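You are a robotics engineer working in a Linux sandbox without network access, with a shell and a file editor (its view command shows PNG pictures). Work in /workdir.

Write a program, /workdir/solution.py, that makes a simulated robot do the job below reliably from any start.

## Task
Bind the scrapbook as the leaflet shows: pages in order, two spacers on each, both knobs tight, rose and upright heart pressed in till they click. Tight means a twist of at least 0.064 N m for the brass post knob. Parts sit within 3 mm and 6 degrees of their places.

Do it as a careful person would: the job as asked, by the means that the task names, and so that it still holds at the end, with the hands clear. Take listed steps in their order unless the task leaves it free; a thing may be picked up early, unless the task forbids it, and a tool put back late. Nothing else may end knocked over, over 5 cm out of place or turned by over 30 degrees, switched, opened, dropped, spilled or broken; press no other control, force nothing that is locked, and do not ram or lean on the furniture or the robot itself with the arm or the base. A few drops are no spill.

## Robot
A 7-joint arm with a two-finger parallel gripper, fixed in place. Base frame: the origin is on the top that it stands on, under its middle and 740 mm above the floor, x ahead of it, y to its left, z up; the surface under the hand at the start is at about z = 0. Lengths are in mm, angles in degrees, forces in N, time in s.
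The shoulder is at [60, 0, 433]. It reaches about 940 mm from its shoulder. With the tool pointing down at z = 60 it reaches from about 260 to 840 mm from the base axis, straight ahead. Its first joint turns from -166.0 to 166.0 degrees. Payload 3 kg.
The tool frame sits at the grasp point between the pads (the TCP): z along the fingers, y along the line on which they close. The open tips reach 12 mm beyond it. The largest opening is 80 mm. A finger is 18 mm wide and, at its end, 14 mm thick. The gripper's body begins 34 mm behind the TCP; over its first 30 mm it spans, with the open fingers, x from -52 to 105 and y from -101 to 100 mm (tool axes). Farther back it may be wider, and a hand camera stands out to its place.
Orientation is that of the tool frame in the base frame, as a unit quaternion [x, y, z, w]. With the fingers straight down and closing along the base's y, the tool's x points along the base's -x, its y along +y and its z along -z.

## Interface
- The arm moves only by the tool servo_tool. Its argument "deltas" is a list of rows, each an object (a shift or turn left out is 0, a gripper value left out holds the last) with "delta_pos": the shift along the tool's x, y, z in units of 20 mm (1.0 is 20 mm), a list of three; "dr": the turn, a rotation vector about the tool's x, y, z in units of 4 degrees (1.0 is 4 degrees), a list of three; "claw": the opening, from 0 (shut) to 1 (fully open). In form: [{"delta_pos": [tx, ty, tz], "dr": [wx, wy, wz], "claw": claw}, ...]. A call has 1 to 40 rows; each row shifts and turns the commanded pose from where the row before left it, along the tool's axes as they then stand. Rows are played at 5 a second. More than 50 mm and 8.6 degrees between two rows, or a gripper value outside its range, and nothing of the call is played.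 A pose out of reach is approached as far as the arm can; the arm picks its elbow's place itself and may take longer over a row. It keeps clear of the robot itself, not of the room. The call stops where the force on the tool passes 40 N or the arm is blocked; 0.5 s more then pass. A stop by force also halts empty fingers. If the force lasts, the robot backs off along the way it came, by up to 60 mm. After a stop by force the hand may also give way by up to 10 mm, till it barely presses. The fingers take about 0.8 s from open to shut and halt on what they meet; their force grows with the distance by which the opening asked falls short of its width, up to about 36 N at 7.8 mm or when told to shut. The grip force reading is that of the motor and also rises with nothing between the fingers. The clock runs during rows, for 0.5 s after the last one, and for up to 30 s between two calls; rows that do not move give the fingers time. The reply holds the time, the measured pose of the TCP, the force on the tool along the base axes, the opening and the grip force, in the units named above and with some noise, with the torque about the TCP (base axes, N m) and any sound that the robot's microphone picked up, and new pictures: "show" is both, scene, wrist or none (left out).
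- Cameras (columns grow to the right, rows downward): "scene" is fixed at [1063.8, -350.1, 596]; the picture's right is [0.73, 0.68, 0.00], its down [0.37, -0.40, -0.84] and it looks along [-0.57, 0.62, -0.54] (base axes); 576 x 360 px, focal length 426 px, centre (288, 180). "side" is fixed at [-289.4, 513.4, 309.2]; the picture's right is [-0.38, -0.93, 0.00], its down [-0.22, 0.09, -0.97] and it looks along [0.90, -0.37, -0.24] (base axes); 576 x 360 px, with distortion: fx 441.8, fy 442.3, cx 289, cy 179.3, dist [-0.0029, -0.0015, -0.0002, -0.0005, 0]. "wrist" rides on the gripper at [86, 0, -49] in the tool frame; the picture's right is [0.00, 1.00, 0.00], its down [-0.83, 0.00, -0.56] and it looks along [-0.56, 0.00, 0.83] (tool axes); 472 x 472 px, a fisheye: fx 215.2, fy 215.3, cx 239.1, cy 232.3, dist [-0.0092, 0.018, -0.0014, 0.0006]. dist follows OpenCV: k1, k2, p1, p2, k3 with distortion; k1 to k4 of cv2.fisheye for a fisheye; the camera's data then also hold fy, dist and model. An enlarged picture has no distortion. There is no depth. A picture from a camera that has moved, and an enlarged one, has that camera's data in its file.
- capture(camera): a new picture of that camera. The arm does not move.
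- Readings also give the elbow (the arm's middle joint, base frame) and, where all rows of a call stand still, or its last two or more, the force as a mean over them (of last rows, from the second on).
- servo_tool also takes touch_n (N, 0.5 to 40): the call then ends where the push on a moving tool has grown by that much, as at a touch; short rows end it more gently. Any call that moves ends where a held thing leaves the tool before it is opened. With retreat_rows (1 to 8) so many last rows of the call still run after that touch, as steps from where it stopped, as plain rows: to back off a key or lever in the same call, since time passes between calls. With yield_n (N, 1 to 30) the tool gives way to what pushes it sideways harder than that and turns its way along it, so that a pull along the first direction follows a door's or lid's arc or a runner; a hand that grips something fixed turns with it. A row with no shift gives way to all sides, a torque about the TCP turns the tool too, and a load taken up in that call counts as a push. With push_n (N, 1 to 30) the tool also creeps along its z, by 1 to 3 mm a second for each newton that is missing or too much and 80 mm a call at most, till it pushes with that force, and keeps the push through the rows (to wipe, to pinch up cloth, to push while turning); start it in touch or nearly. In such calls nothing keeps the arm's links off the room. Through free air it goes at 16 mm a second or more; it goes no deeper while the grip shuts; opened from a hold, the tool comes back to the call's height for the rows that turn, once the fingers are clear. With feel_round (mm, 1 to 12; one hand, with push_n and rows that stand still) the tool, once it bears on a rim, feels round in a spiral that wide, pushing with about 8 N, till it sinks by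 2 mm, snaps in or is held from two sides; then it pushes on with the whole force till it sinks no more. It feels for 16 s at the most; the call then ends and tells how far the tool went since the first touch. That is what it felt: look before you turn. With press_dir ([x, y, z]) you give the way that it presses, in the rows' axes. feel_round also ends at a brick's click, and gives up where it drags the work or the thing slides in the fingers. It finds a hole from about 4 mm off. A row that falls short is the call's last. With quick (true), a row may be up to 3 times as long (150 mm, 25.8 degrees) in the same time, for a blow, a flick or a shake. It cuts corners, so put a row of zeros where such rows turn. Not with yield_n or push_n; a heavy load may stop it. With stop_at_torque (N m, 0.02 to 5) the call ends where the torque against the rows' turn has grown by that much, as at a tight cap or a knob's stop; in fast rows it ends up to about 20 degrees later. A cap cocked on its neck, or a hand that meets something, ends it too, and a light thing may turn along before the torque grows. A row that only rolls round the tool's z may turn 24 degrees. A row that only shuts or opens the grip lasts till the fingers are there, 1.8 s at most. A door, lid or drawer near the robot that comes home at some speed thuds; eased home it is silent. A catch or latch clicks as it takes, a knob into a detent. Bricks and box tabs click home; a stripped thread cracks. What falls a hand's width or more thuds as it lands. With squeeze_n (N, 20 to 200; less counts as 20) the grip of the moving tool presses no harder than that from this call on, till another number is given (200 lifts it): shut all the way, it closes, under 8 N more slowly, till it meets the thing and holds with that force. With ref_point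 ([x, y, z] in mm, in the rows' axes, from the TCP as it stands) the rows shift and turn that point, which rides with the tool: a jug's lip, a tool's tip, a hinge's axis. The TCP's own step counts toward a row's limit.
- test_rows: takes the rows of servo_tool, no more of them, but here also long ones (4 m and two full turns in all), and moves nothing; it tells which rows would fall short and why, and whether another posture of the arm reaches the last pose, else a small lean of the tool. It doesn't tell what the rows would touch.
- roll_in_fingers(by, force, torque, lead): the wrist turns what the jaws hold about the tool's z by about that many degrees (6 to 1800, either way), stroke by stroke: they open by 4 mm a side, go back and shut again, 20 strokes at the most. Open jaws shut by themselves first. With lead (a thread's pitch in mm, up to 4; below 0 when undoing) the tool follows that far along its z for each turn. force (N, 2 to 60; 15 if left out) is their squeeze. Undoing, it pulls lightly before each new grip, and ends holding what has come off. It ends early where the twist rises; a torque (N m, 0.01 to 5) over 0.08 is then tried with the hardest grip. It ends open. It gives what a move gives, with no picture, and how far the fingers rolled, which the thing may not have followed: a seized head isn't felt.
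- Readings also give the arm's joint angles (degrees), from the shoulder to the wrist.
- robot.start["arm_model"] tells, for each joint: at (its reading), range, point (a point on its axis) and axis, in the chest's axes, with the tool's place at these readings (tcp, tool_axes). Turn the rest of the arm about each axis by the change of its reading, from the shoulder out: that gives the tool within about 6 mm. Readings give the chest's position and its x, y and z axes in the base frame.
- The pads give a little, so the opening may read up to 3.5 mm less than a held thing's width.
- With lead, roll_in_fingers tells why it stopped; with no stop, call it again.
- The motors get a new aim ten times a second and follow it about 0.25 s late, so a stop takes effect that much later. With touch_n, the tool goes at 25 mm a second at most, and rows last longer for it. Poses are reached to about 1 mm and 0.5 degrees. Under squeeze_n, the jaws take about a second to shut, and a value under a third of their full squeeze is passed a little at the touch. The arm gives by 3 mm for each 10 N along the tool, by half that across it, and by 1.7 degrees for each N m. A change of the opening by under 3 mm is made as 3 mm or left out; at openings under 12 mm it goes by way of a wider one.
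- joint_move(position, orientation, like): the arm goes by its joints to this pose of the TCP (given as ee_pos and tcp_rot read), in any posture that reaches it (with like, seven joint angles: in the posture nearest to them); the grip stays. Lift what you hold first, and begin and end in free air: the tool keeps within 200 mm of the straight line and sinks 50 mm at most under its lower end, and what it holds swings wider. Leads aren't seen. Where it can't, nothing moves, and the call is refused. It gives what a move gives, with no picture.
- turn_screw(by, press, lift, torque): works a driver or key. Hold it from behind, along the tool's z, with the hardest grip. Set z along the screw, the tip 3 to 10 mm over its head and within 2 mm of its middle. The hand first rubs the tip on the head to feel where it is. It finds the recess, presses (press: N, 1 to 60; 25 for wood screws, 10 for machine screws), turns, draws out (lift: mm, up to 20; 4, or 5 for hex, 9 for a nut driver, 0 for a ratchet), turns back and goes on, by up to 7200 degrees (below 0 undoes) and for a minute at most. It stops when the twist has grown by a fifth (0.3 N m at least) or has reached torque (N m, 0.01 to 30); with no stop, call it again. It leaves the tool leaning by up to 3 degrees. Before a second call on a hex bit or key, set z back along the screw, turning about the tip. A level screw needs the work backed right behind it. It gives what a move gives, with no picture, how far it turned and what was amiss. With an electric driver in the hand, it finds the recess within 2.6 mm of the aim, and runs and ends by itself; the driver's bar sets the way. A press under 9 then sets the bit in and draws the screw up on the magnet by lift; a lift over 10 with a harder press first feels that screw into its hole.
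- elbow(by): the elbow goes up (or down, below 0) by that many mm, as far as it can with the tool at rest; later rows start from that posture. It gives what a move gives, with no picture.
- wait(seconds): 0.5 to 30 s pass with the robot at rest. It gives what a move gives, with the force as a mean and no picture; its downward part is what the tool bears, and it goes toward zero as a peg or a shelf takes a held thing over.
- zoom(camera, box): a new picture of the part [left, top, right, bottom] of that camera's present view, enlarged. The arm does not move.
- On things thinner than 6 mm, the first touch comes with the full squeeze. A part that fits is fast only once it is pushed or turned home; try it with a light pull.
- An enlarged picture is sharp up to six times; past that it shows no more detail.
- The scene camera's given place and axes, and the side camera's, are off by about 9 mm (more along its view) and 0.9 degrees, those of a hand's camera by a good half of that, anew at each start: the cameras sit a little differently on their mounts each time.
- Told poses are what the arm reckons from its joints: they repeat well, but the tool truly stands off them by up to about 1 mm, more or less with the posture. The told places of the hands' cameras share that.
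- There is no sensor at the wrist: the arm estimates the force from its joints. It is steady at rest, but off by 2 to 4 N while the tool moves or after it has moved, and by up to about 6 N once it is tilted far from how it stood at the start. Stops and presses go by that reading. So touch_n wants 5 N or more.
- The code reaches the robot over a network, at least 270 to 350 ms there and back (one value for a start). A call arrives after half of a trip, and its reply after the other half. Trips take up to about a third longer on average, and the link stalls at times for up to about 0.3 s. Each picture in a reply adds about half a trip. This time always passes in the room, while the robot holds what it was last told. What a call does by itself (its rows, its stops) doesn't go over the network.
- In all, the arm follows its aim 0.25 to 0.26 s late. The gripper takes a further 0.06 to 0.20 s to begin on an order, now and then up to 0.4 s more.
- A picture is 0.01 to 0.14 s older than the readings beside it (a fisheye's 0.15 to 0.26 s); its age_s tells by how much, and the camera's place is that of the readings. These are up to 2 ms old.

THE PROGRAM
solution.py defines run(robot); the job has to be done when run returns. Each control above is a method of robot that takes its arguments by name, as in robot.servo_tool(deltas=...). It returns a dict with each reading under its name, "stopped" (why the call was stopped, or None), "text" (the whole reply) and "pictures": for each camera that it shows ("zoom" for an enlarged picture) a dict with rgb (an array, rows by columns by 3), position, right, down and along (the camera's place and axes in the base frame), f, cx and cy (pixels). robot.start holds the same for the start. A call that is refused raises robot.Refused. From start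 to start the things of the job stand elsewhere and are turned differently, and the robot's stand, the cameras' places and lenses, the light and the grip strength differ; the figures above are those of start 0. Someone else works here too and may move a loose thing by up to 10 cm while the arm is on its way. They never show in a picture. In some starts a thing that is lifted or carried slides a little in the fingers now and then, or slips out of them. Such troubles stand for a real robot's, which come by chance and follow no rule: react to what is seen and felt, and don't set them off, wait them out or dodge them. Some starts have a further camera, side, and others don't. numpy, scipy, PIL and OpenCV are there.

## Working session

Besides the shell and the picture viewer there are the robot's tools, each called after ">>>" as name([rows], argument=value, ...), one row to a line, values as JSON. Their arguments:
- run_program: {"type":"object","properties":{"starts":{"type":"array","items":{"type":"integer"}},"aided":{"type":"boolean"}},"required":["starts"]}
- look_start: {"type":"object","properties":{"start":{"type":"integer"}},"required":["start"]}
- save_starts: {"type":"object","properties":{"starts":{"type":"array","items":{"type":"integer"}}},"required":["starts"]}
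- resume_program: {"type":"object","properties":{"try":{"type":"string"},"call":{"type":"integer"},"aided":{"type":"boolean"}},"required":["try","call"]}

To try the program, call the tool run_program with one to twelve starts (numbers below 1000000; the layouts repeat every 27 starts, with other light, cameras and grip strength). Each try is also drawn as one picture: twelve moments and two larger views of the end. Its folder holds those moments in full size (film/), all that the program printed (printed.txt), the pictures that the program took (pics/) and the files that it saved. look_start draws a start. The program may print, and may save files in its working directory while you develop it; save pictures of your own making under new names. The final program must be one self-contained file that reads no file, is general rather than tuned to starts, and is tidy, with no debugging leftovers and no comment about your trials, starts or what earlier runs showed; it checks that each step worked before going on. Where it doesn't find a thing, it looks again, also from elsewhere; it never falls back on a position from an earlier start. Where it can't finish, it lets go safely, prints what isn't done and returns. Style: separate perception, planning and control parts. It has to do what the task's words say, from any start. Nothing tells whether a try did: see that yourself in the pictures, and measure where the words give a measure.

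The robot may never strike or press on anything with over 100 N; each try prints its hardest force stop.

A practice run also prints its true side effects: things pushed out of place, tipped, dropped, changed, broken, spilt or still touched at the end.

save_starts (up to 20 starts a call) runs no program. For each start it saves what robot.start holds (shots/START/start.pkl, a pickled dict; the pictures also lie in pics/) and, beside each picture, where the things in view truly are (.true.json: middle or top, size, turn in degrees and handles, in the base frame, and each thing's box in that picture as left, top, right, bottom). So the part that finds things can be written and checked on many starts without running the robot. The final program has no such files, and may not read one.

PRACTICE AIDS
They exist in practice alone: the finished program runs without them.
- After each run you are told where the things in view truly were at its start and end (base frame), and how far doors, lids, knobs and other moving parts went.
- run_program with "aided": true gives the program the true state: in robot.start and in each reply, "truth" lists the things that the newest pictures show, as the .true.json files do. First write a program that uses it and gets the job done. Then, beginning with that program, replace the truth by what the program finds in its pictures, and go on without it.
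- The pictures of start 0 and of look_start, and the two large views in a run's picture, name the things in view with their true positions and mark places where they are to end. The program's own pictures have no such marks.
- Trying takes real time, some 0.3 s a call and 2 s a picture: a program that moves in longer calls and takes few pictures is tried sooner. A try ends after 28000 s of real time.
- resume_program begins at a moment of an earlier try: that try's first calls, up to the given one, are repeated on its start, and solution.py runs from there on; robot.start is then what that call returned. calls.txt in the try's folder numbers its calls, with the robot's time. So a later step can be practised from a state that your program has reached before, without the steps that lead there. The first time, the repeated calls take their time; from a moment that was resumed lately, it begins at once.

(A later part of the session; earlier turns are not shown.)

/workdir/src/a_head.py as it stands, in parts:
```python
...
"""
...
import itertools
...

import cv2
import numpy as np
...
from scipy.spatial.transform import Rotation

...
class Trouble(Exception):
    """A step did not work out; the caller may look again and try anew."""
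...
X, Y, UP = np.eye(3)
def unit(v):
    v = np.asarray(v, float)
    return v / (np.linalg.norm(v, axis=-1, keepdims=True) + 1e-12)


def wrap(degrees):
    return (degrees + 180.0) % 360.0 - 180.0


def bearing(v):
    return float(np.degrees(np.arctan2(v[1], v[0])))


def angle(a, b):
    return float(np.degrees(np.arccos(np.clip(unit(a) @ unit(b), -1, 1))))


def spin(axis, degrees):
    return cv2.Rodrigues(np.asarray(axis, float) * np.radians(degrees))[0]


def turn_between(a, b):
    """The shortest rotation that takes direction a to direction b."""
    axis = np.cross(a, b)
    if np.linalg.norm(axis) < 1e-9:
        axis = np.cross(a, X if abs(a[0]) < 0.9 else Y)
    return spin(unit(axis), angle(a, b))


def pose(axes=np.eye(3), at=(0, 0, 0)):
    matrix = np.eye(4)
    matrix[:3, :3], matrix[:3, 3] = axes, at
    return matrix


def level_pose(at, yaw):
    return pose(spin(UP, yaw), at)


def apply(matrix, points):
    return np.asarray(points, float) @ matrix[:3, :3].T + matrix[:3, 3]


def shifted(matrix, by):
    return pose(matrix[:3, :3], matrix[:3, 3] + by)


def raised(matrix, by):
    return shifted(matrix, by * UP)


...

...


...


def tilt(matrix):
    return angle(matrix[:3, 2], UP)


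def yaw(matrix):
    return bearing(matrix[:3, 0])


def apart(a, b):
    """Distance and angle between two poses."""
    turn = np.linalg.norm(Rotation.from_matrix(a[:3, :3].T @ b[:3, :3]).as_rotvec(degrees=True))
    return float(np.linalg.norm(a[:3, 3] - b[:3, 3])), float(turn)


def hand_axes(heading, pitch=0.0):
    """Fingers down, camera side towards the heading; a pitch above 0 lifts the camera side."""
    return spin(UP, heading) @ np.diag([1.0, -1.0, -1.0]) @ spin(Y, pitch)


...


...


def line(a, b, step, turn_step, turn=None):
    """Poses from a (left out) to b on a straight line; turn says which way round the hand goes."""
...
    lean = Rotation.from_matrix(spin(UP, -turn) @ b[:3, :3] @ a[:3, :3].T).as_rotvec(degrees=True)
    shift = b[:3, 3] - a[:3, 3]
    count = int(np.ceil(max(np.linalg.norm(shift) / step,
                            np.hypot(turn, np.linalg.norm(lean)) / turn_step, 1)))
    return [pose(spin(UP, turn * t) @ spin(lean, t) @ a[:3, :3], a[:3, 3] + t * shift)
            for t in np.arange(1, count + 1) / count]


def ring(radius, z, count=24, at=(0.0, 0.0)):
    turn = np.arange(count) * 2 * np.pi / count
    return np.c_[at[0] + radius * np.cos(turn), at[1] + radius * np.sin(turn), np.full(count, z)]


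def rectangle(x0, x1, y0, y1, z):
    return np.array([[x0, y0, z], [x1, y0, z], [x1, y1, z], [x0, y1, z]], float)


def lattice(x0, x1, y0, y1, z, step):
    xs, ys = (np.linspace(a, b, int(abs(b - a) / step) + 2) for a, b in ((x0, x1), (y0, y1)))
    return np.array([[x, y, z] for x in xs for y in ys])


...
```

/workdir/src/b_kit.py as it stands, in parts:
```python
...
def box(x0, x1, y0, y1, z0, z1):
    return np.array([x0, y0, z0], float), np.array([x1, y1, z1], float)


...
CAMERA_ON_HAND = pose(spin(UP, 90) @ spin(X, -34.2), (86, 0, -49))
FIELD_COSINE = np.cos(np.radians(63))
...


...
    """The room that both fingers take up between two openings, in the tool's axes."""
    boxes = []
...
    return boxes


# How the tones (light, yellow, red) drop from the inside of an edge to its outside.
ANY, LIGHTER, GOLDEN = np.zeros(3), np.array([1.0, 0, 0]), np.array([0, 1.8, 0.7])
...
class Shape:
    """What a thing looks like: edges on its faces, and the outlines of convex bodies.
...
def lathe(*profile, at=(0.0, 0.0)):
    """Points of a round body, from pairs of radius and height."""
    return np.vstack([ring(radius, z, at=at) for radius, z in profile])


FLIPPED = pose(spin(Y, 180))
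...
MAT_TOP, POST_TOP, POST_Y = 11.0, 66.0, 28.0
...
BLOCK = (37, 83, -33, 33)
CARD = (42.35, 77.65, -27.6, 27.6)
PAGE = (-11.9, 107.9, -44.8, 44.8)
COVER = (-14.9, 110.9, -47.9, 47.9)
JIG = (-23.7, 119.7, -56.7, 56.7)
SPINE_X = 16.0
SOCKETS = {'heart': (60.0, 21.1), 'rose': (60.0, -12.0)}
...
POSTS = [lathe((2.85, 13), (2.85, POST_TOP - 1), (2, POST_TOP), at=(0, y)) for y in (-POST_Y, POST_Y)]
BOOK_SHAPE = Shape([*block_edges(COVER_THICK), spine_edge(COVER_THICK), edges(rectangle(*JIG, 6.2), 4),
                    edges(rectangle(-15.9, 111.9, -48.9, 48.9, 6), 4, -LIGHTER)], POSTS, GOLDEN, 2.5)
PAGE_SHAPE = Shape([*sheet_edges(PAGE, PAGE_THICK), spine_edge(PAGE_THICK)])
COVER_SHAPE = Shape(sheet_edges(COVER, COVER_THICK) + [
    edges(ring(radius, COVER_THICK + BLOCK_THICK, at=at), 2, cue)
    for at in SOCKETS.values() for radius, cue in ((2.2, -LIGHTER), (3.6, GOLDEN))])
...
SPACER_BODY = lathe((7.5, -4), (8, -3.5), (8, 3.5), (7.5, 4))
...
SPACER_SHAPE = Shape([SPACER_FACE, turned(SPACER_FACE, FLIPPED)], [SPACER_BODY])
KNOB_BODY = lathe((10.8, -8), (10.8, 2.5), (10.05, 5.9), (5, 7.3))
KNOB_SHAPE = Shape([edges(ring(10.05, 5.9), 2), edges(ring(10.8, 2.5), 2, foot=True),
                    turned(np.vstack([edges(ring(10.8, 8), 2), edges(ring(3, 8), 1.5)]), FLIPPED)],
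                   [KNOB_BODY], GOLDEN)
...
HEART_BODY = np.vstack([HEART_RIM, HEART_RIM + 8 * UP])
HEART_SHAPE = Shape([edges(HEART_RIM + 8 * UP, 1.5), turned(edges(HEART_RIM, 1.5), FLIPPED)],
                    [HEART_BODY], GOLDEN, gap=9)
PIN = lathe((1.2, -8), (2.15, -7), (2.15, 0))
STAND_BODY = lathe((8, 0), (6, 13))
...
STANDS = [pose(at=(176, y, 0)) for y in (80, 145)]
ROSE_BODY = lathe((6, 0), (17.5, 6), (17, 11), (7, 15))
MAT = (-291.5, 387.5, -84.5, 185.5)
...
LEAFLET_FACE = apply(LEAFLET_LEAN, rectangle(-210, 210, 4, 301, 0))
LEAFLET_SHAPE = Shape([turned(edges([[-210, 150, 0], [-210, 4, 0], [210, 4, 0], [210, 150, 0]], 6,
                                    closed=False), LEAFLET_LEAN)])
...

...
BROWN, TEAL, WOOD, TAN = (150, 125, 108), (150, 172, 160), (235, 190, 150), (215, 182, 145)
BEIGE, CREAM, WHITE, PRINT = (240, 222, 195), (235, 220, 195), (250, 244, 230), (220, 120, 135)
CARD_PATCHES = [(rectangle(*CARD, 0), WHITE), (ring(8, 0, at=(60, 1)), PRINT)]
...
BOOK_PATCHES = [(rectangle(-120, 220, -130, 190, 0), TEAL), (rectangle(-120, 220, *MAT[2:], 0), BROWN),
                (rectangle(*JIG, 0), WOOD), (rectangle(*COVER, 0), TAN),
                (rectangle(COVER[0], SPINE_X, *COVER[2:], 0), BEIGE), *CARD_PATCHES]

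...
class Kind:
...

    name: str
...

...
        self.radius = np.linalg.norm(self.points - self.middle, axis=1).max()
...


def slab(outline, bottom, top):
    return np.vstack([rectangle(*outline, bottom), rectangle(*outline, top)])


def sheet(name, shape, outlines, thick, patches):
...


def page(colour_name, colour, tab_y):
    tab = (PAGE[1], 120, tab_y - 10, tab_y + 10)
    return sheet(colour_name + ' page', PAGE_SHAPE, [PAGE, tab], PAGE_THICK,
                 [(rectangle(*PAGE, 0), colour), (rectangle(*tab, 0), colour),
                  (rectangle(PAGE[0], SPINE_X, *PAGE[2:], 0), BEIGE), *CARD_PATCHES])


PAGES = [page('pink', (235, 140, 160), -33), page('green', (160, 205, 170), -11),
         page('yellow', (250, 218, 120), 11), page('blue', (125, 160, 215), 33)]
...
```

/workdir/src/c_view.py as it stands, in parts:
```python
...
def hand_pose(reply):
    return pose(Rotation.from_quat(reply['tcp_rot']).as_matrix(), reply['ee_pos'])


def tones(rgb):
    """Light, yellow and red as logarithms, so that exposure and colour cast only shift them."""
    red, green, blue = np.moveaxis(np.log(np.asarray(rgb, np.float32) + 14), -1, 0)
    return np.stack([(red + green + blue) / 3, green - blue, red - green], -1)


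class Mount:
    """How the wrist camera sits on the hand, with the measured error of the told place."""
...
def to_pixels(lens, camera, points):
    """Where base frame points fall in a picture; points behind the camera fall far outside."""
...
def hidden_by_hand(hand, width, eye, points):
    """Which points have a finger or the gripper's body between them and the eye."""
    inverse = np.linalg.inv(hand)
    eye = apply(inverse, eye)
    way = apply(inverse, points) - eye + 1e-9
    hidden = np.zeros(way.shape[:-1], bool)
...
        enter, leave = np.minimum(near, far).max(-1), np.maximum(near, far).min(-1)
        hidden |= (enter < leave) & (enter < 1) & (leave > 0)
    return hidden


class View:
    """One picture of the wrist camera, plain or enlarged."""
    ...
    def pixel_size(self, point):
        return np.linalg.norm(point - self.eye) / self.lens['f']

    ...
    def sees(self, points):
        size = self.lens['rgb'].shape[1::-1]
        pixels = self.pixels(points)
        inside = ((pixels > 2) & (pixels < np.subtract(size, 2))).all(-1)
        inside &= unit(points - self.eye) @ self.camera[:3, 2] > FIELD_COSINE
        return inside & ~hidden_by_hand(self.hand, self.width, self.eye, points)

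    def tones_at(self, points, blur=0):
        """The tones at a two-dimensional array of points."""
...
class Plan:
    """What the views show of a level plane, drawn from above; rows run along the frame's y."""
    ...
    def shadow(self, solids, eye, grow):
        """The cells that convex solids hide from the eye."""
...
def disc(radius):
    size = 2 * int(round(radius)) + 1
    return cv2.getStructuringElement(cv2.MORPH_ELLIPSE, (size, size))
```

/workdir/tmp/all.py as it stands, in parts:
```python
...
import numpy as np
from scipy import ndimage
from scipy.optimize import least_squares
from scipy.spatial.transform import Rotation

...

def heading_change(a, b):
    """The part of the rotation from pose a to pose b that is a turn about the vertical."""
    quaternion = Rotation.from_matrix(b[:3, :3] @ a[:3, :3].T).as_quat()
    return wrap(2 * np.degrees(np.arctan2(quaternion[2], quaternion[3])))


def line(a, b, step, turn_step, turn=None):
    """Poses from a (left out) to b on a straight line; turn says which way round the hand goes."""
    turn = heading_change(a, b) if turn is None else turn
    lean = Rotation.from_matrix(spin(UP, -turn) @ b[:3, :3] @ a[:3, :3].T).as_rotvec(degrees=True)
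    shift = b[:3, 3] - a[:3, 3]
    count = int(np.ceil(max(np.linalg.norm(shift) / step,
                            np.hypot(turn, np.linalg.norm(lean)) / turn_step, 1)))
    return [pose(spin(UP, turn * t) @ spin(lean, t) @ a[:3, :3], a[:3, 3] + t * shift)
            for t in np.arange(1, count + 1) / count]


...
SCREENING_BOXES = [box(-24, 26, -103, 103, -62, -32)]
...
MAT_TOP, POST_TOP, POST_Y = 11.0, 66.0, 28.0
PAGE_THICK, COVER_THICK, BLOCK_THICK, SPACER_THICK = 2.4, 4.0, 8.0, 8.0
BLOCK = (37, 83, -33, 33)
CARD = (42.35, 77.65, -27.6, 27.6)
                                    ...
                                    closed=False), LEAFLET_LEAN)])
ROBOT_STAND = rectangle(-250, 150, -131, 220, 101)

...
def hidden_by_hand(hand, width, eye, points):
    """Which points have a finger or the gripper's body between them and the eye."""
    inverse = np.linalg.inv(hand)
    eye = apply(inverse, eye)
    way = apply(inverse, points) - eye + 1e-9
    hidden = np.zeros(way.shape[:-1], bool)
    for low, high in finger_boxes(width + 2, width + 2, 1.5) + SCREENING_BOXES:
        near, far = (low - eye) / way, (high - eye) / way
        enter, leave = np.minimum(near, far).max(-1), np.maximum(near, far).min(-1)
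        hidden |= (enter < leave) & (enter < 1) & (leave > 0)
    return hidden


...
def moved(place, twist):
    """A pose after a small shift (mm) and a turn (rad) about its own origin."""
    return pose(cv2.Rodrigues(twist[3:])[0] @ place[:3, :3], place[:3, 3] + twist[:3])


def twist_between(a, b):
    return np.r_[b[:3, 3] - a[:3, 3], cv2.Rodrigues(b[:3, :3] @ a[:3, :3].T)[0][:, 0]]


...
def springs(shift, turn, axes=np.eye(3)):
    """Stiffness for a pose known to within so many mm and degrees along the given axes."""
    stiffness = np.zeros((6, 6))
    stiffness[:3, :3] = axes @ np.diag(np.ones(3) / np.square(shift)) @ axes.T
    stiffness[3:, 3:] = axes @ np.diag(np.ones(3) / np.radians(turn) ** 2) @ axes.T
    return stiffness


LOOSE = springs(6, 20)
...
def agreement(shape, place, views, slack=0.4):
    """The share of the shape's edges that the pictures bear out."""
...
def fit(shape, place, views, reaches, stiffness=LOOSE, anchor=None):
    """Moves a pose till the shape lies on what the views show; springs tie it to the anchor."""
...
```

```bash
cd /workdir && python - <<'E'
import re
def sub(path, old, new, count=1):
    s=open(path).read(); assert old in s, (path, old); open(path,'w').write(s.replace(old,new,count))

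sub('src/a_head.py','import itertools\n','import functools\nimport itertools\nfrom collections import namedtuple\nfrom dataclasses import dataclass\n')
sub('src/a_head.py','from scipy import ndimage\nfrom scipy.optimize import least_squares\n','from scipy.spatial import ConvexHull\n')
sub('src/a_head.py','''def heading_change(a, b):
    """The part of the rotation from pose a to pose b that is a turn about the vertical."""
    quaternion = Rotation.from_matrix(b[:3, :3] @ a[:3, :3].T).as_quat()
    return wrap(2 * np.degrees(np.arctan2(quaternion[2], quaternion[3])))
''','''def heading_of(hand):
    return bearing((hand[0, 0] - hand[1, 1], hand[1, 0] + hand[0, 1]))


def pitch_of(hand):
    return float(np.degrees(np.arcsin(np.clip(hand[2, 0], -1, 1))))
''')
sub('src/a_head.py','turn = heading_change(a, b) if turn is None else turn','turn = wrap(heading_of(b) - heading_of(a)) if turn is None else turn')
sub('src/a_head.py','def tilt(matrix):','''def at_height(point, eye, height):
    """Where the line of sight from the eye through a point reaches a height."""
    return eye + (point - eye) * (eye[2] - height) / (eye[2] - point[2])


def level_distance(a, b):
    return float(np.hypot(a[0] - b[0], a[1] - b[1]))


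def tilt(matrix):''')

s=open('src/b_kit.py').read()
a=s.index('CAMERA_ON_HAND ='); b=s.index('# How the tones')
s=s[:a]+'''SHOULDER = np.array([60.0, 0.0, 433.0])
CAMERA_ON_HAND = pose(spin(UP, 90) @ spin(X, -34.2), (86, 0, -49))
FIELD_COSINE = np.cos(np.radians(63))
FULL_OPENING, TIP = 80.0, 12.0
BODY_BOXES = [box(-22, 22, -101, 101, -60, -34), box(-32, 32, -104, 104, -104, -60),
              box(-53, -30, -35, 35, -95, -43), box(74, 110, -14, 14, -90, -45),
              box(30, 80, -7, 7, -100, -65), box(-45, 45, -95, 95, -150, -100)]


def finger_boxes(narrow, wide):
    """The room that both fingers take up between two openings, in the tool's axes."""
    boxes = []
    for half, thick, back, front in ((9, 14, -9, TIP), (10, 27, -34, -7)):
        boxes += [box(-half, half, narrow / 2, wide / 2 + thick, back, front),
                  box(-half, half, -wide / 2 - thick, -narrow / 2, back, front)]
    return boxes


'''+s[b:]
a=s.index('class Kind:')
s=s[:a]+'''@dataclass(eq=False)
class Kind:
    """A kind of part: how it looks, how much room it takes, how it may lie and how it is held."""

    name: str
    shape: Shape
    solids: list  # convex bodies; the fingers take the first
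    middle: np.ndarray
    depths: tuple  # how far beyond the TCP its middle may sit in the fingers, best first
    headings: tuple = (0,)  # of the hand on the part; a round part needs only one
    leans: tuple = ((0, 0),)  # how it may rest, as pairs of tilt and direction; the usual one first
    cue: str = ''  # which tone gives a small part away
    patches: list = None  # how a sheet looks from above
    squeeze: float = 200

    def __post_init__(self):
        self.middle = np.array(self.middle, float)
        self.points = np.vstack(self.solids)
        self.radius = np.linalg.norm(self.points - self.middle, axis=1).max()
        self.round, self.sheet = len(self.headings) == 1, self.patches is not None


def slab(outline, bottom, top):
    return np.vstack([rectangle(*outline, bottom), rectangle(*outline, top)])


def sheet(name, shape, outlines, thick, patches):
    solids = [slab(BLOCK, thick, thick + BLOCK_THICK)] + [slab(one, 0, thick) for one in outlines]
    return Kind(name, shape, solids, (60, 0, thick + BLOCK_THICK / 2), (9.2, 10.5, 12),
                (0, 180, 90, 270), patches=patches)


def page(colour_name, colour, tab_y):
    tab = (PAGE[1], 120, tab_y - 10, tab_y + 10)
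    return sheet(colour_name + ' page', PAGE_SHAPE, [PAGE, tab], PAGE_THICK,
                 [(rectangle(*PAGE, 0), colour), (rectangle(*tab, 0), colour),
                  (rectangle(PAGE[0], SPINE_X, *PAGE[2:], 0), BEIGE), *CARD_PATCHES])


PAGES = [page('pink', (235, 140, 160), -33), page('green', (160, 205, 170), -11),
         page('yellow', (250, 218, 120), 11), page('blue', (125, 160, 215), 33)]
FRONT_COVER = sheet('front cover', COVER_SHAPE, [COVER], COVER_THICK,
                    [(rectangle(*COVER, 0), CREAM), (rectangle(*BLOCK, 0), WHITE)])
SHEETS = [*PAGES, FRONT_COVER]
SPACER = Kind('spacer', SPACER_SHAPE, [SPACER_BODY], (0, 0, 0), (9.2, 7.5, 10.5, 12), cue='light',
              leans=((0, 0), (30, 0), (58, 0), (90, 0)))
KNOB = Kind('knob', KNOB_SHAPE, [KNOB_BODY], (0, 0, -2), (8, 6, 9.5, 11), cue='yellow',
            leans=((0, 0), (35, 0), (90, 0), (135, 0), (180, 0)))
HEART = Kind('heart', HEART_SHAPE, [HEART_BODY, PIN], (0, 2, 4), (8.5, 7, 10, 11.5),
             (90, 270, 0, 180, 45, 135, 225, 315), cue='yellow',
             leans=((41, 90), (0, 0), (180, 0), (44, -40), (44, 220), (38, 20), (38, 160),
                    (90, 90), (90, -40), (90, 220)))
ROSE = Kind('rose', Shape([], [ROSE_BODY]), [ROSE_BODY, PIN], (0, 0, 7), (3, 5), cue='red',
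            leans=((0, 0), (30, 0), (30, 120), (30, 240), (150, 0)), squeeze=20)
SMALL_PARTS = [SPACER, KNOB, HEART, ROSE]

Step = namedtuple('Step', 'name kind seat')


def leaflet_steps():
    """The leaflet's steps in their order, each with its part's seat in the book's frame."""
    steps, height = [], COVER_THICK + BLOCK_THICK
    for kind in PAGES:
        steps.append(Step(kind.name, kind, pose(at=(0, 0, height))))
        height += PAGE_THICK + SPACER_THICK
        steps += [Step(f'{side} spacer on the {kind.name}', SPACER,
                       pose(at=(0, y, height - SPACER_THICK / 2))) for side, y in POST_SIDES]
    steps.append(Step('front cover', FRONT_COVER, pose(at=(0, 0, height))))
    height += COVER_THICK
    steps += [Step(f'{side} knob', KNOB, pose(at=(0, y, height + KNOB_HALF))) for side, y in POST_SIDES]
    return steps + [Step(kind.name, kind, pose(at=(*SOCKETS[kind.name], height + BLOCK_THICK)))
                    for kind in (HEART, ROSE)]
'''
s=s.replace("PAGE_THICK, COVER_THICK, BLOCK_THICK, SPACER_THICK = 2.4, 4.0, 8.0, 8.0\n","POST_SIDES = (('upper', POST_Y), ('lower', -POST_Y))\nPAGE_THICK, COVER_THICK, BLOCK_THICK, SPACER_THICK, KNOB_HALF = 2.4, 4.0, 8.0, 8.0, 8.0\n")
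s=s.replace("ROBOT_STAND = rectangle(-250, 150, -131, 220, 101)","ROBOT_STAND = np.vstack([rectangle(-250, 150, -131, 220, z) for z in (0, 101)])")
open('src/b_kit.py','w').write(s)

sub('src/c_view.py','''    for low, high in finger_boxes(width + 2, width + 2, 1.5) + SCREENING_BOXES:
        near, far = (low - eye) / way, (high - eye) / way
''','''    for low, high in finger_boxes(width + 5, width + 5) + BODY_BOXES[:1]:
        near, far = (low - 1.5 - eye) / way, (high + 1.5 - eye) / way
''')
E
cat > src/e_find.py <<'E'


def match_patches(plan, patches, count, barred=None, core=None):
    """The level poses at which coloured patches fit a plan best, best first, with their scores.

    The core, if any, is a part of the drawing that has to fit by itself as well.
    """
    middle = patches[0][0].mean(0)
    half = int(np.linalg.norm(patches[0][0] - middle, axis=1).max() / plan.step) + 1
    emphasis = np.float32([1, 3, 3])
    picture = cv2.copyMakeBorder(plan.tones * emphasis, *[half] * 4, cv2.BORDER_REPLICATE)
    picture -= picture.mean((0, 1))
    picture += np.random.default_rng(0).normal(0, 0.03, picture.shape).astype(np.float32)

    def draw(polygons, turn):
        drawing = np.zeros((2 * half + 1, 2 * half + 1, 3), np.float32)
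        for corners, value in polygons:
            cells = ((corners - middle) @ spin(UP, turn).T)[:, :2] / plan.step + half
            cv2.fillConvexPoly(drawing, np.int32(8 * cells), np.float64(value).tolist(), shift=3)
        return drawing

    zones = [[corners for corners, _ in patches]] + ([] if core is None else [[core]])
    found = []
    for turn in range(0, 360, 12):
        drawing = draw([(corners, tones(colour) * emphasis) for corners, colour in patches], turn)
        masks = [draw([(corners, (1, 1, 1)) for corners in zone], turn) for zone in zones]
        scores = np.mean([np.nan_to_num(cv2.matchTemplate(picture, drawing, cv2.TM_CCOEFF_NORMED,
                                                          mask=mask)) for mask in masks], axis=0)
        scores[~plan.seen if barred is None else barred | ~plan.seen] = -1
        row, column = np.unravel_index(np.argmax(scores), scores.shape)
        centred = level_pose(plan.point(column, row), yaw(plan.frame) + turn)
        found.append((float(scores[row, column]), centred @ pose(at=-middle)))
    return sorted(found, key=lambda match: -match[0])[:count]


def best_fit(shape, starts, views, reaches, stiffness=LOOSE, tied=False):
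    """The best of the fits from several starting poses, and its agreement with the views."""
    places = [fit(shape, start, views, reaches, stiffness, start if tied else None) for start in starts]
    return max(((place, agreement(shape, place, views)) for place in places), key=lambda one: one[1])


def find_book(view):
    """The book's rough pose in a wide view from high up, or None."""
    plan = Plan([view], pose(at=(0, 0, MAT_TOP + 4)), (100, 900), (-750, 750), 5)
    score, place = match_patches(plan, BOOK_PATCHES, 1, core=AROUND_JIG)[0]
    return raised(place, -4) if score > 0.4 else None


def sharpen_book(book, view):
    """The book's pose in a nearer view, given a rough one, and its agreement with the view."""
    plan = Plan([view], raised(book, 6), (-130, 230), (-160, 160), 2.5)
    matches = match_patches(plan, [(AROUND_JIG, BROWN), *BOOK_PATCHES[2:]], 4)
    return best_fit(BOOK_SHAPE, [raised(place, -6) for _, place in matches], [view],
                    (7, 6, 5, 4, 3, 2, 2), springs((20, 20, 15), (1, 1, 15)), tied=True)


def find_leaflet(book, views):
    """The leaflet stands behind the mat; this finds just where."""
    starts = [book @ pose(at=(48 + x, y, -MAT_TOP)) for x in (-14, 0, 14) for y in range(190, 260, 8)]
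    return best_fit(LEAFLET_SHAPE, starts, views, (10, 6, 4, 2), springs((20, 20, 0.1), (0.1, 0.1, 3)),
                    tied=True)


def nearest_views(views, point, count):
    seeing = [view for view in views if view.sees(point[None])[0]]
    return sorted(seeing, key=lambda view: view.pixel_size(point))[:count]


def sheet_by_colour(place, views):
    """Which sheet lies at a pose, told by the colour of its face beside that of its spine."""
    def hue(x0, x1):
        points = apply(place, lattice(x0, x1, -40, 40, PAGE_THICK, 4))
        seen = [view.tones_at(points[None])[0][view.sees(points)] for view in views]
        return np.median(np.vstack([np.zeros((1, 3)), *seen]), axis=0)[1:]

    shift = (hue(20, 31) + hue(90, 104)) / 2 - hue(-8, 12)
    return min(SHEETS, key=lambda kind: np.linalg.norm(
        shift - (tones(kind.patches[0][1]) - tones(BEIGE))[1:]))


def find_sheet(kind, plan, views, barred):
    """The pose of a page or of the cover, first by its colours and then by its edges, or None."""
    best, best_score = None, 0.4
    core = rectangle(*JIG, 0) if kind is FRONT_COVER else None
    patches = kind.patches if core is None else [(core, BROWN), *kind.patches]
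    for likeness, start in match_patches(plan, patches, 5, barred):
        if likeness < 0.4:
            break
        near = nearest_views(views, apply(start, kind.middle), 2)
        starts = [raised(start, -drop) for drop in (4, 12)]
        place, score = best_fit(kind.shape, starts, near, (8, 6, 5, 4, 3, 2, 2), springs(8, 3))
        if score > best_score and sheet_by_colour(place, near) is kind:
            best, best_score = place, score
    return best


Cue = namedtuple('Cue', 'blend radius threshold height')
CUES = {'red': Cue((0, 0, 1), 15, 0.3, 18), 'yellow': Cue((0, 1, 0), 9, 0.15, 10),
        'light': Cue((1, 1 / 3, 2 / 3), 8, 0.15, 6)}


def spot_small_parts(plan, eye, solids, stands):
    """Cue, place and strength of each small blob that stands out from the mat or the table."""
    spots = []
    hidden = plan.shadow(solids, eye, 2.5) | ~plan.seen
    behind_stands = plan.shadow(stands, eye, 1.5)
    for cue, (blend, radius, threshold, _) in CUES.items():
        tone = plan.tones @ np.float32(blend)
        free = np.float32(~hidden if cue == 'red' else ~hidden & ~behind_stands)
        total, share = (cv2.GaussianBlur(layer, (0, 0), 14 / plan.step) for layer in (tone * free, free))
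        tone = np.where(free, tone, total / (share + 1e-6)).astype(np.float32)
        tone = cv2.GaussianBlur(tone, (0, 0), 1 / plan.step)
        rise = cv2.morphologyEx(tone, cv2.MORPH_TOPHAT, disc(1.7 * radius / plan.step)) * free
        kernel = np.float32(disc(radius / plan.step))
        strength = cv2.filter2D(np.minimum(rise, 3 * threshold), -1, kernel / kernel.sum())
        strength = cv2.GaussianBlur(strength, (0, 0), 2 / plan.step) / threshold
        peaks = (strength > 1) & (strength == cv2.dilate(strength, disc(1.2 * radius / plan.step)))
        for row, column in np.argwhere(peaks):
            point = plan.point(column, row)
            if all(np.linalg.norm(point - other) > CUES[name].radius + 3 for name, other, _ in spots):
                spots.append((cue, point, float(strength[row, column])))
    return spots


def resting_poses(kind, eye, point, floors):
    """Ways in which a small part could lie on one of the floors, behind a spot seen from the eye."""
    for lean, towards in kind.leans:
        tipped = spin(spin(UP, towards) @ Y, lean)
        alike = kind in (SPACER, KNOB) and lean % 180 == 0
        for turn in (0,) if alike else range(0, 360, 30):
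            axes = spin(UP, turn) @ tipped
            for floor in floors:
                middle = at_height(point, eye, floor - ((kind.points - kind.middle) @ axes[2]).min())
                yield pose(axes, middle - axes @ kind.middle)


FINE = (2, 1.5, 1, 1, 0.6, 0.6)


def recognise(kinds, views, point, floors):
    """Which of the kinds lies at a spot of the first view, how, and how well the views agree."""
    results = []
    for kind in kinds:
        places = [fit(kind.shape, start, views, (4, 3, 2))
                  for start in resting_poses(kind, views[0].eye, point, floors)]
        places.sort(key=lambda place: -agreement(kind.shape, place, views, 1.0))
        results.append((kind, *best_fit(kind.shape, places[:6], views, FINE)))
    return max(results, key=lambda result: result[2])


def measure_hold(kind, expected, view):
    """The hand's pose in the frame of the part that it holds, and how well the view agrees."""
    place, axes = view.hand @ np.linalg.inv(expected), view.hand[:3, :3]
    stiffness = springs((2, 1, 2), (4, 8, 4), axes)
    best = best_fit(kind.shape, [place], [view], (2.5, *FINE), stiffness, tied=True)
    if best[1] < 0.65:
        slips = [np.r_[axes @ (x, 0, z), axes[:, 1] * np.radians(swing)]
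                 for x in (-4, 0, 4) for z in (-3, 0, 3) for swing in (-24, -12, -4, 4, 12, 24)]
        about = pose(at=kind.middle)
        starts = [moved(place @ about, slip) @ np.linalg.inv(about) for slip in slips]
        other = best_fit(kind.shape, starts, [view], (3, *FINE), stiffness, tied=True)
        best = other if other[1] > best[1] + 0.08 else best
    return np.linalg.inv(best[0]) @ view.hand, best[1]


class Thing:
    """A part. One with a strength was only spotted from afar, and may be of a like kind."""

    def __init__(self, kind, place, strength=None):
        self.kind, self.place, self.strength = kind, place, strength
        self.rough, self.tries = strength is not None, 0

    @property
    def middle(self):
        return apply(self.place, self.kind.middle)

    @property
    def solids(self):
        if self.rough:
            radius = self.kind.radius + 2
            return [self.middle + lathe((radius, -radius), (radius, 0.5 * radius), (4, radius))]
        return [apply(self.place, solid) for solid in self.kind.solids]


class Scene:
    """Where the book, the leaflet and the loose parts are, and what is on the book already."""

    def __init__(self, book):
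        self.book, self.loose, self.built = book, [], []
        self.leaflet = book @ pose(at=(48, MAT[3], -MAT_TOP))

    def on_board(self, *solids):
        return [apply(self.book, solid) for solid in solids]

    def stands(self):
        return self.on_board(*(apply(stand, STAND_BODY) for stand in STANDS))

    def large_solids(self):
        """All that stands on the mat or the table and is no small loose part."""
        face = apply(self.leaflet, LEAFLET_FACE)
        things = self.built + [thing for thing in self.loose if thing.kind.sheet]
        return [*self.on_board(slab(JIG, 0, 6.2), slab(BLOCK, 0, COVER_THICK + BLOCK_THICK), *POSTS),
                np.vstack([face, face * [1, 1, 0]]), ROBOT_STAND,
                *(solid for thing in things for solid in thing.solids)]

    def solids(self):
        small = [solid for thing in self.loose if not thing.kind.sheet for solid in thing.solids]
        return [*self.on_board(slab(MAT, -MAT_TOP, 0)), *self.large_solids(), *self.stands(), *small]

    def floors(self, point, around):
        """The heights of what a part near a point may rest on: mat, table, or the hole of a stand."""
        x, y, _ = apply(np.linalg.inv(self.book), point)
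        inside = min(x - MAT[0], MAT[1] - x, y - MAT[2], MAT[3] - y)
        near_stand = any(level_distance((x, y), stand[:2, 3]) < around for stand in STANDS)
        levels = ((0, inside > -around), (-MAT_TOP, inside < around), (6, near_stand))
        return [self.book[2, 3] + level for level, possible in levels if possible]

    def spots(self, view, plan):
        """Rough things for the small parts that a view shows on a plan."""
        things = []
        for cue, point, strength in spot_small_parts(plan, view.eye, self.large_solids(), self.stands()):
            kind = next(kind for kind in SMALL_PARTS if kind.cue == cue)
            middle = at_height(point, view.eye, self.floors(point, 0)[0] + CUES[cue].height)
            things.append(Thing(kind, pose(at=middle - kind.middle), strength))
        return things

    def take_stock(self, views):
        """Finds the leaflet and the loose parts in wide views."""
        leaflet, score = find_leaflet(self.book, views)
        self.leaflet = leaflet if score > 0.5 else self.leaflet
        frame, area = raised(self.book, 4), ((-500, 600), (-330, 330))
        plan = Plan(views, frame, *area, 3.5)
        self.loose = []
        for kind in SHEETS:
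            if all(thing.kind is not kind for thing in self.built):
                barred = plan.shadow(self.large_solids(), frame[:3, 3] + 1e5 * UP, 10)
                place = find_sheet(kind, plan, views, barred)
                self.loose += [] if place is None else [Thing(kind, place)]
        spotted = [(view.pixel_size(thing.middle), view, thing)
                   for view in views for thing in self.spots(view, Plan([view], frame, *area, 1.5))]
        for _, view, thing in sorted(spotted, key=lambda one: one[0]):
            new = all(level_distance(thing.middle, other.middle) > 13 for other in self.loose)
            trusted = nearest_views(views, thing.middle, 2 if thing.strength > 1.5 else 1)
            self.loose += [thing] if new and view in trusted else []

    def identify(self, thing, views):
        """Works out from close views just how a part lies, and any small ones right next to it."""
        if thing.kind.sheet:
            starts = [raised(thing.place, rise) for rise in (0, -5, 5)]
            place, _ = best_fit(thing.kind.shape, starts, views, (6, 4, 3, *FINE))
            self.loose.remove(thing)
            if is_there(thing.kind, place, views) and sheet_by_colour(place, views) is thing.kind:
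                self.loose.append(Thing(thing.kind, place))
            return
        near = [other for other in self.loose if level_distance(other.middle, thing.middle) < 40]
        self.loose = [other for other in self.loose if other.kind.sheet or other not in near]
        plan = Plan(views[:1], pose(at=thing.middle), (-70, 70), (-70, 70), 1)
        for spot in sorted(self.spots(views[0], plan), key=lambda one: -one.strength):
            known = any(level_distance(spot.middle, other.middle) < 10 for other in self.loose)
            if level_distance(spot.middle, thing.middle) < 46 and not known:
                kinds = [kind for kind in SMALL_PARTS if kind.cue == spot.kind.cue]
                kind, place, _ = recognise(kinds, views, spot.middle, self.floors(spot.middle, 10))
                if is_there(kind, place, views):
                    self.loose.append(Thing(kind, place))
                elif spot.strength > 1.3:
                    spot.tries = int(level_distance(spot.middle, thing.middle) < 15) + thing.tries
                    self.loose.append(spot)


def is_there(kind, place, views):
    """Whether the views bear out a part at a pose: all of them together, and each by itself."""
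    scores = [agreement(kind.shape, place, [view]) for view in views]
    return np.mean(scores) > 0.45 and min(scores) > 0.3
E
python - <<'E'
s=open('/workdir/src/b_kit.py').read()
s=s.replace("BOOK_PATCHES = [","AROUND_JIG = rectangle(-40, 136, -72, 68, 0)\nBOOK_PATCHES = [")
open('/workdir/src/b_kit.py','w').write(s)
E
cat > src/f_plan.py <<'E'


# ======================================================================================
# Planning
# ======================================================================================

def wrist_of(hand):
    return hand[:3, 3] - 210 * hand[:3, 2] - SHOULDER


def twist_of(hand):
    """How far the hand is turned on the wrist; the last joint allows about 62 to 392."""
    return (heading_of(hand) - bearing(wrist_of(hand)) - 47) % 360 + 47


def strain(hand):
    """0 for a pose that the arm takes with ease, 1 at the limit of its reach or of its last joint."""
    wrist, fingers, twist = wrist_of(hand), hand[:3, 2], twist_of(hand)
    lengthwise = wrist @ fingers
    reach = np.hypot(lengthwise, np.sqrt(wrist @ wrist - lengthwise ** 2) - 88)
    return max(0, (275 - reach) / 60, (reach - 682) / 35, (90 - twist) / 28, (twist - 370) / 22)


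def box_points(low, high, step):
    """Points on the front and the sides of a box in the tool's axes."""
    spans = [np.linspace(a, b, int(np.ceil((b - a) / step)) + 1) for a, b in zip(low, high)]
    points = np.stack(np.meshgrid(*spans), -1).reshape(-1, 3)
    return points[(points[:, 0] == low[0]) | (points[:, 0] == high[0]) | (points[:, 2] == high[2])]


@functools.cache
def hand_points(narrow, wide):
    """Points on the hand and the wrist, with the fingers anywhere between two openings."""
    fingers = [box_points(low, high, 3) for low, high in finger_boxes(narrow, wide)]
    body = [box_points(low - 2.5, high + 2.5, 5.5 if high[2] > -50 else 11) for low, high in BODY_BOXES]
    return np.vstack([*fingers, *body, ring(140, -150, 40), ring(100, -150, 30)])


def carried_points(kind, hold):
    """Points on a held part, in the tool's axes."""
    underside = lattice(PAGE[0], 120, *COVER[2:], 0, 8) if kind.sheet else kind.points[:0]
    return apply(np.linalg.inv(hold), np.vstack([kind.points, underside]))


class Room:
    """A map of heights over the table, in cells of 1 mm, to keep the hand off all that is there."""

    CORNER, SIZE = np.array([-560, -380]), np.array([1220, 880])

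    def __init__(self, scene):
        self.book, self.grown = scene.book, {}
        self.frame = pose(at=(*-self.CORNER, MAT_TOP)) @ np.linalg.inv(scene.book)
        self.heights = np.zeros(self.SIZE, np.float32)
        for solid in scene.solids():
            self.draw(apply(self.frame, solid))

    def draw(self, solid):
        low = np.clip(np.floor(solid[:, :2].min(0)), 0, self.SIZE - 1).astype(int)
        high = np.clip(np.ceil(solid[:, :2].max(0)) + 1, low + 1, self.SIZE).astype(int)
        xs, ys = np.mgrid[low[0]:high[0], low[1]:high[1]] + 0.5
        top = np.full(xs.shape, np.inf)
        for a, b, c, d in ConvexHull(np.vstack([solid, solid * [1, 1, 0] - UP])).equations:
            if c > -0.5:
                top = np.minimum(top, -(a * xs + b * ys + d) / max(c, 1e-3))
        cells = self.heights[low[0]:high[0], low[1]:high[1]]
        np.maximum(cells, top, out=cells, casting='same_kind')

    def above(self, points, margin):
        """How high points are above whatever stands within a margin of them."""
        if margin not in self.grown:
            self.grown[margin] = cv2.dilate(self.heights, disc(margin))
        local = apply(self.frame, points)
        cells = np.clip(local[:, :2].astype(int), 0, self.SIZE - 1)
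        return local[:, 2] - self.grown[margin][cells[:, 0], cells[:, 1]]

    def clearance(self, hand, points, margin):
        return float(self.above(apply(hand, points), margin).min())

    def in_sight(self, eye, point):
        return self.above(np.linspace(point + 22 * unit(eye - point), eye, 40), 3).min() > 0

    def free_spots(self, radius):
        """Points on the mat or the table with nothing else within a radius."""
        grid = lattice(MAT[0], MAT[1], -220, MAT[3] - 60, 0, 22)
        cells = (grid[:, :2] - self.CORNER).astype(int)
        spots = []
        for level in (MAT_TOP, 0):
            even = np.uint8(np.abs(self.heights - level) < 0.5)
            free = cv2.distanceTransform(even, cv2.DIST_L2, 5)[cells[:, 0], cells[:, 1]] > radius
            spots += list(apply(self.book, grid[free] + (level - MAT_TOP) * UP))
        return spots


def swing(a, b):
    """Poses from a to b on an arc about the arm's base, the hand turning the way that it can."""
    turn = twist_of(b) - twist_of(a) + bearing(wrist_of(b)) - bearing(wrist_of(a))
    poses = line(a, b, 35, 8, turn)
    ends = [(level_distance(end[:2, 3], SHOULDER), bearing(end[:3, 3] - SHOULDER)) for end in (a, b)]
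    for step, (radius, around) in zip(poses, np.linspace(*ends, len(poses) + 1)[1:]):
        step[:2, 3] = (SHOULDER + radius * spin(UP, around)[:, 0])[:2]
    return poses


def free_height(room, hand, points):
    """The least height of the TCP at which the hand can move about freely where it is."""
    lowest = apply(hand, points)[:, 2].min() - MAT_TOP
    return hand[2, 3] - min(room.clearance(hand, points, 10) - 10, lowest - 36)


def route(room, start, goal, points):
    """Poses from start to goal: straight up, over whatever is in the way, and straight down."""
    height = max(free_height(room, step, points) for step in [start, *swing(start, goal)])
    top, over = (raised(end, max(0, height - end[2, 3])) for end in (start, goal))
    up = [*line(start, top, 40, 8), top] if top[2, 3] > start[2, 3] + 2 else []
    down = [over, *line(over, goal, 30, 8)] if over[2, 3] > goal[2, 3] + 2 else [goal]
    return up + swing(top, over) + down


def hover_over(room, hand, points, least):
    """The pose straight above, from which the hand can go elsewhere."""
    return raised(hand, max(least, free_height(room, hand, points) - hand[2, 3]))


def viewpoints(room, point, slant, distance, heading, pitch, unlike=None):
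    """Poses of the hand, best first, from which the camera sees a point.

    The point is to lie at about a distance from the camera, and at a slant to the fingers' way.
    Heading and pitch are wishes. The view is to differ from that of the eye named as unlike.
    """
    options = []
    for turn, lean, extra in itertools.product(range(-165, 181, 15), {pitch, *range(-30, 46, 15)},
                                               (0, 25, 60)):
        axes = hand_axes(heading + turn, lean)
        sight = CAMERA_ON_HAND[:3, 3] + (distance + extra) * spin(Y, -slant)[:, 2]
        hand = pose(axes, point - axes @ sight)
        cost = abs(turn) / 60 + abs(lean - pitch) / 15 + extra / 30
        options += [(cost + 4 * strain(hand), hand)] if strain(hand) < 0.9 else []
    points = hand_points(0, FULL_OPENING)
    for _, hand in sorted(options, key=lambda option: option[0]):
        eye = apply(hand, CAMERA_ON_HAND[:3, 3])
        if (free_height(room, hand, points) < hand[2, 3] + 1 and room.in_sight(eye, point)
                and (unlike is None or angle(eye - point, unlike - point) > 24)):
            yield hand


Hold = namedtuple('Hold', 'cost matrix width')  # the matrix is the hand's pose in the part's frame
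Stance = namedtuple('Stance', 'cost hand')
Pick = namedtuple('Pick', 'cost hold grasp drop')
FINGER_GAP = 4


def width_across(kind, hold):
    return round(np.ptp(kind.solids[0] @ hold[:3, 1]))


@functools.cache
def holds_for(kind):
    """Ways to hold a kind of part, the surest first."""
    holds = []
    pitches = {sign * pitch for sign in (-1, 1) for pitch in (0, 7, 14, 21, 29, 37, 46, 55, 64, 73, 90)}
    pitches |= {pitch + 180 for pitch in pitches if kind is not SPACER}
    for (rank, heading), pitch, aside, depth in itertools.product(
            enumerate(kind.headings), pitches, (0, -3, 3, -6, 6), kind.depths):
        axes = hand_axes(heading, pitch)
        across = (kind.solids[0] - kind.middle) @ axes[:, 1]
        hold = pose(axes, kind.middle - axes @ (aside, -(across.min() + across.max()) / 2, depth))
        tips = apply(hold, [[-9, 0, TIP], [9, 0, TIP]])[:, 2].min()
        if kind.sheet and (abs(pitch) > 30 or tips < kind.solids[0][:, 2].min() + 0.9):
            continue
        cost = abs(wrap(pitch)) / 22 + abs(aside) / 5 + abs(depth - kind.depths[0]) / 2 + 2 * (rank // 2)
        holds.append(Hold(cost, hold, width_across(kind, hold)))
    return sorted(holds, key=lambda hold: hold.cost)


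def alike(kind, place):
    """The poses that count as the same for a part; for a round one, its y axis is level in the first."""
    if not kind.round:
        return [place]
    if kind is SPACER and tilt(place) > 90:
        place = place @ FLIPPED
    uphill = bearing(place[2, :2]) if tilt(place) > 3 else 0
    places = [place @ pose(spin(UP, uphill + turn)) for turn in range(0, 360, 15)]
    return places + [one @ FLIPPED for one in places if kind is SPACER and tilt(place) > 65]


def stances(room, hands, width, now, rise=0.0):
    """Those poses of the hand that are free and in reach, best first; it may stay higher by the rise."""
    points, found = hand_points(width, min(width + 2 * FINGER_GAP, FULL_OPENING)), []
    for hand in hands:
        if abs(hand[2, 1]) > 0.26 or hand[2, 2] > -0.45:
            continue
        effort = max(strain(hand), strain(raised(hand, 50)))
        lift = max(0.0, 0.4 - room.clearance(hand, points, 1)) if effort < 1 else np.inf
        if lift <= rise:
            hand = raised(hand, lift)
            crowding = sum(room.clearance(hand, points, margin) < 0 for margin in (2, 4, 7))
            turning = abs(twist_of(hand) - twist_of(now)) / 200
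            found.append(Stance(3 * effort + 0.7 * crowding + lift / 8 + turning, hand))
    return sorted(found, key=lambda stance: stance.cost)


def seat_stances(room, kind, hold, seat, now):
    """Where the hand may let go of a part that it puts in its seat, best first."""
    if kind is KNOB:
        off_axis = np.linalg.norm(hold[:2, 3]) > 1.2 or angle(hold[:3, 2], -UP) > 4
        hands = [place @ hold for place in alike(kind, seat) if not off_axis]
        return stances(room, [hand for hand in hands if 140 < twist_of(hand) < 320], 25, now)
    to_post_top = POST_TOP - apply(np.linalg.inv(room.book), seat[:3, 3])[2]
    rise = {SPACER: min(24, to_post_top - 6), HEART: 4.5, ROSE: 5.0}.get(kind, 0)
    return stances(room, [place @ hold for place in alike(kind, seat)], width_across(kind, hold), now, rise)


def rest_stances(room, kind, hold, now):
    """Where the hand may put a part down so that it comes to lie the usual way, best first."""
    lean, towards = kind.leans[0]
    usual = spin(spin(UP, towards) @ Y, lean)
    wish = (now[:3, 3] + 2 * apply(room.book, (48, -60, 0))) / 3
    spots = room.free_spots(80 if kind.sheet else 42) or room.free_spots(74 if kind.sheet else 25)
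    spots.sort(key=lambda spot: level_distance(spot, wish) + 10 * (MAT_TOP - spot[2])
               + 2 * abs(level_distance(spot, SHOULDER) - 470))
    turns = (0, 180) if kind.sheet else range(0, 360, 30)
    centre = (54, 0, 0) if kind.sheet else kind.middle
    closing = usual @ hold[:3, 1]
    levelled = turn_between(closing, closing * [1, 1, 0]) @ usual
    found = []
    for rest in sorted(range(-120, 121, 8), key=abs) if not kind.sheet else (0, -4, 4, -8, 8):
        hands = []
        for spot, turn in itertools.product(spots[:30:5], turns):
            axes = spin(UP, yaw(room.book) + turn) @ levelled @ spin(hold[:3, 1], rest)
            at = spot - axes @ centre * [1, 1, 0] - (kind.points @ axes[2]).min() * UP
            hands.append(pose(axes, at) @ hold)
        found += [Stance(cost + abs(rest) / 15, hand)
                  for cost, hand in stances(room, hands, width_across(kind, hold), now, 4.0)]
        if found and abs(rest) / 15 > min(stance.cost for stance in found):
            break
    return sorted(found, key=lambda stance: stance.cost)


def plan_picks(room, thing, seat, now):
    """Ways to pick a part up, best first: for its seat, or else to put it down in a better way."""
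    places, direct, indirect = alike(thing.kind, thing.place), [], []
    for hold in holds_for(thing.kind):
        if direct and hold.cost > min(pick.cost for pick in direct) + 0.5:
            break
        grasps = stances(room, [place @ hold.matrix for place in places], hold.width, now)[:2]
        drops = seat_stances(room, thing.kind, hold.matrix, seat, grasps[0].hand) if grasps else []
        for cost, hand in grasps:
            if drops:
                direct.append(Pick(hold.cost + cost + drops[0].cost, hold, hand, drops[0].hand))
            else:
                indirect.append(Pick(hold.cost + cost, hold, hand, None))
    yield from sorted(direct, key=lambda pick: pick.cost)[:8]
    for pick in sorted(indirect, key=lambda pick: pick.cost)[:10]:
        for rest in rest_stances(room, thing.kind, pick.hold.matrix, pick.grasp)[:1]:
            yield pick._replace(drop=rest.hand)
E
cat > src/g_arm.py <<'E'


# ======================================================================================
# Control
# ======================================================================================

class Arm:
    """Moves the hand, works the gripper and takes pictures."""

    MOST_ROWS = 40

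    def __init__(self, robot):
        self.robot, self.reading = robot, robot.start
        picture = robot.start['pictures']['wrist']
        self.mount = Mount(picture)
        self.offset = np.zeros(3)  # from the told place of the TCP to that which the camera implies
        self.aim = self.view_of(picture).hand  # the commanded pose

    @property
    def hand(self):
        return shifted(hand_pose(self.reading), self.offset)

    @property
    def width(self):
        return self.reading['width']

    def view_of(self, picture):
        view = View(picture, self.mount, self.width)
        self.offset = view.hand[:3, 3] - self.reading['ee_pos']
        return view

    def capture(self):
        return self.view_of(self.robot.capture(camera='wrist')['pictures']['wrist'])

    def zoom(self, point, radius):
        """An enlarged picture of what lies within a radius of a point."""
        camera, size = self.mount.camera(self.hand), self.mount.lens['rgb'].shape[0]
        half = np.clip(radius / np.linalg.norm(point - camera[:3, 3]) * self.mount.lens['f'], 40, 130)
        middle = np.clip(to_pixels(self.mount.lens, camera, point), half, size - half)
        corners = [int(round(value)) for value in (*(middle - half), *(middle + half))]
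        return self.view_of(self.robot.zoom(camera='wrist', box=corners)['pictures']['zoom'])

    def rows(self, poses):
        steps = [np.linalg.inv(a) @ b for a, b in zip([self.aim, *poses], poses)]
        return [{'delta_pos': (step[:3, 3] / 20).tolist(),
                 'dr': (Rotation.from_matrix(step[:3, :3]).as_rotvec(degrees=True) / 4).tolist()}
                for step in steps]

    def reaches(self, poses):
        """Whether the arm can follow the poses from where it is."""
        kept = np.unique(np.linspace(0, len(poses) - 1, self.MOST_ROWS).round().astype(int))
        try:
            reply = self.robot.test_rows(deltas=self.rows([poses[index] for index in kept]))
        except self.robot.Refused:
            return False
        return 'every row is in reach' in reply['text']

    def follow(self, poses, opening=None, **guards):
        """Plays the poses and a moment's rest; tells whether the hand got to the last of them."""
        poses = [*poses, poses[-1]]
        for first in range(0, len(poses), self.MOST_ROWS):
            part = poses[first:first + self.MOST_ROWS]
            rows = self.rows(part)
            if opening is not None:
                rows[0]['claw'] = min(1.0, opening / FULL_OPENING)
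            self.reading = self.robot.servo_tool(deltas=rows, **guards)
            distance, turn = apart(self.hand, part[-1])
            if self.reading['stopped'] or distance > 8 or turn > 5:
                self.aim = self.hand
                return False
            self.aim = part[-1]
        return True

    def jump(self, goal):
        """Goes to a pose by the joints, in whatever posture reaches it."""
        try:
            self.reading = self.robot.joint_move(
                position=(goal[:3, 3] - self.offset).tolist(),
                orientation=Rotation.from_matrix(goal[:3, :3]).as_quat().tolist())
        except self.robot.Refused as refusal:
            raise Trouble('a pose is out of reach') from refusal
        self.aim = self.hand

    def settle(self, goal, tolerance=0.35):
        """Nudges the hand till it is measured to be at a pose near by."""
        for _ in range(4):
            distance, turn = apart(self.hand, goal)
            if distance < tolerance and turn < 0.3:
                break
            if distance > 8 or turn > 5:
                raise Trouble('the hand is not where it was sent')
            self.follow([moved(self.aim, twist_between(self.hand, goal) * 0.85)])
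        self.aim = goal @ np.linalg.inv(self.hand) @ self.hand

    def lower(self, goal, touch, slow=10.0, pace=2.5):
        """Goes straight to a pose, the last stretch slowly; tells whether nothing was in the way."""
        way = goal[:3, 3] - self.aim[:3, 3]
        near = shifted(goal, -unit(way) * min(slow, np.linalg.norm(way)))
        return self.follow(line(self.aim, near, 20, 4) + line(near, goal, pace, 4), touch_n=touch)

    def lift(self, by):
        top = raised(self.aim, by)
        clear = raised(self.aim, min(by, 8))
        return self.follow(line(self.aim, clear, 4, 4) + line(clear, top, 20, 4))

    def set_opening(self, opening, **guards):
        self.follow([self.aim], opening, **guards)

    def push(self, force, **guards):
        """Pushes straight down with a force, from where the hand is."""
        rows = [{'delta_pos': [0, 0, 0]}] * 8
        self.reading = self.robot.servo_tool(deltas=rows, push_n=force, **guards,
                                             press_dir=(-self.aim[2, :3]).tolist())
        self.aim = self.hand

    def roll(self, by, torque):
        """Screws on what is between the fingers; tells whether the twist rose to the torque."""
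        self.reading = self.robot.roll_in_fingers(by=by, force=15, torque=torque, lead=1.0)
        self.aim = self.hand
        return 'rose to the torque' in (self.reading['stopped'] or '')

    def heard_click(self):
        return any(line.startswith('heard') and ('snap' in line or 'click' in line)
                   for line in self.reading['text'].splitlines())
E
```

```text
(no output)
```

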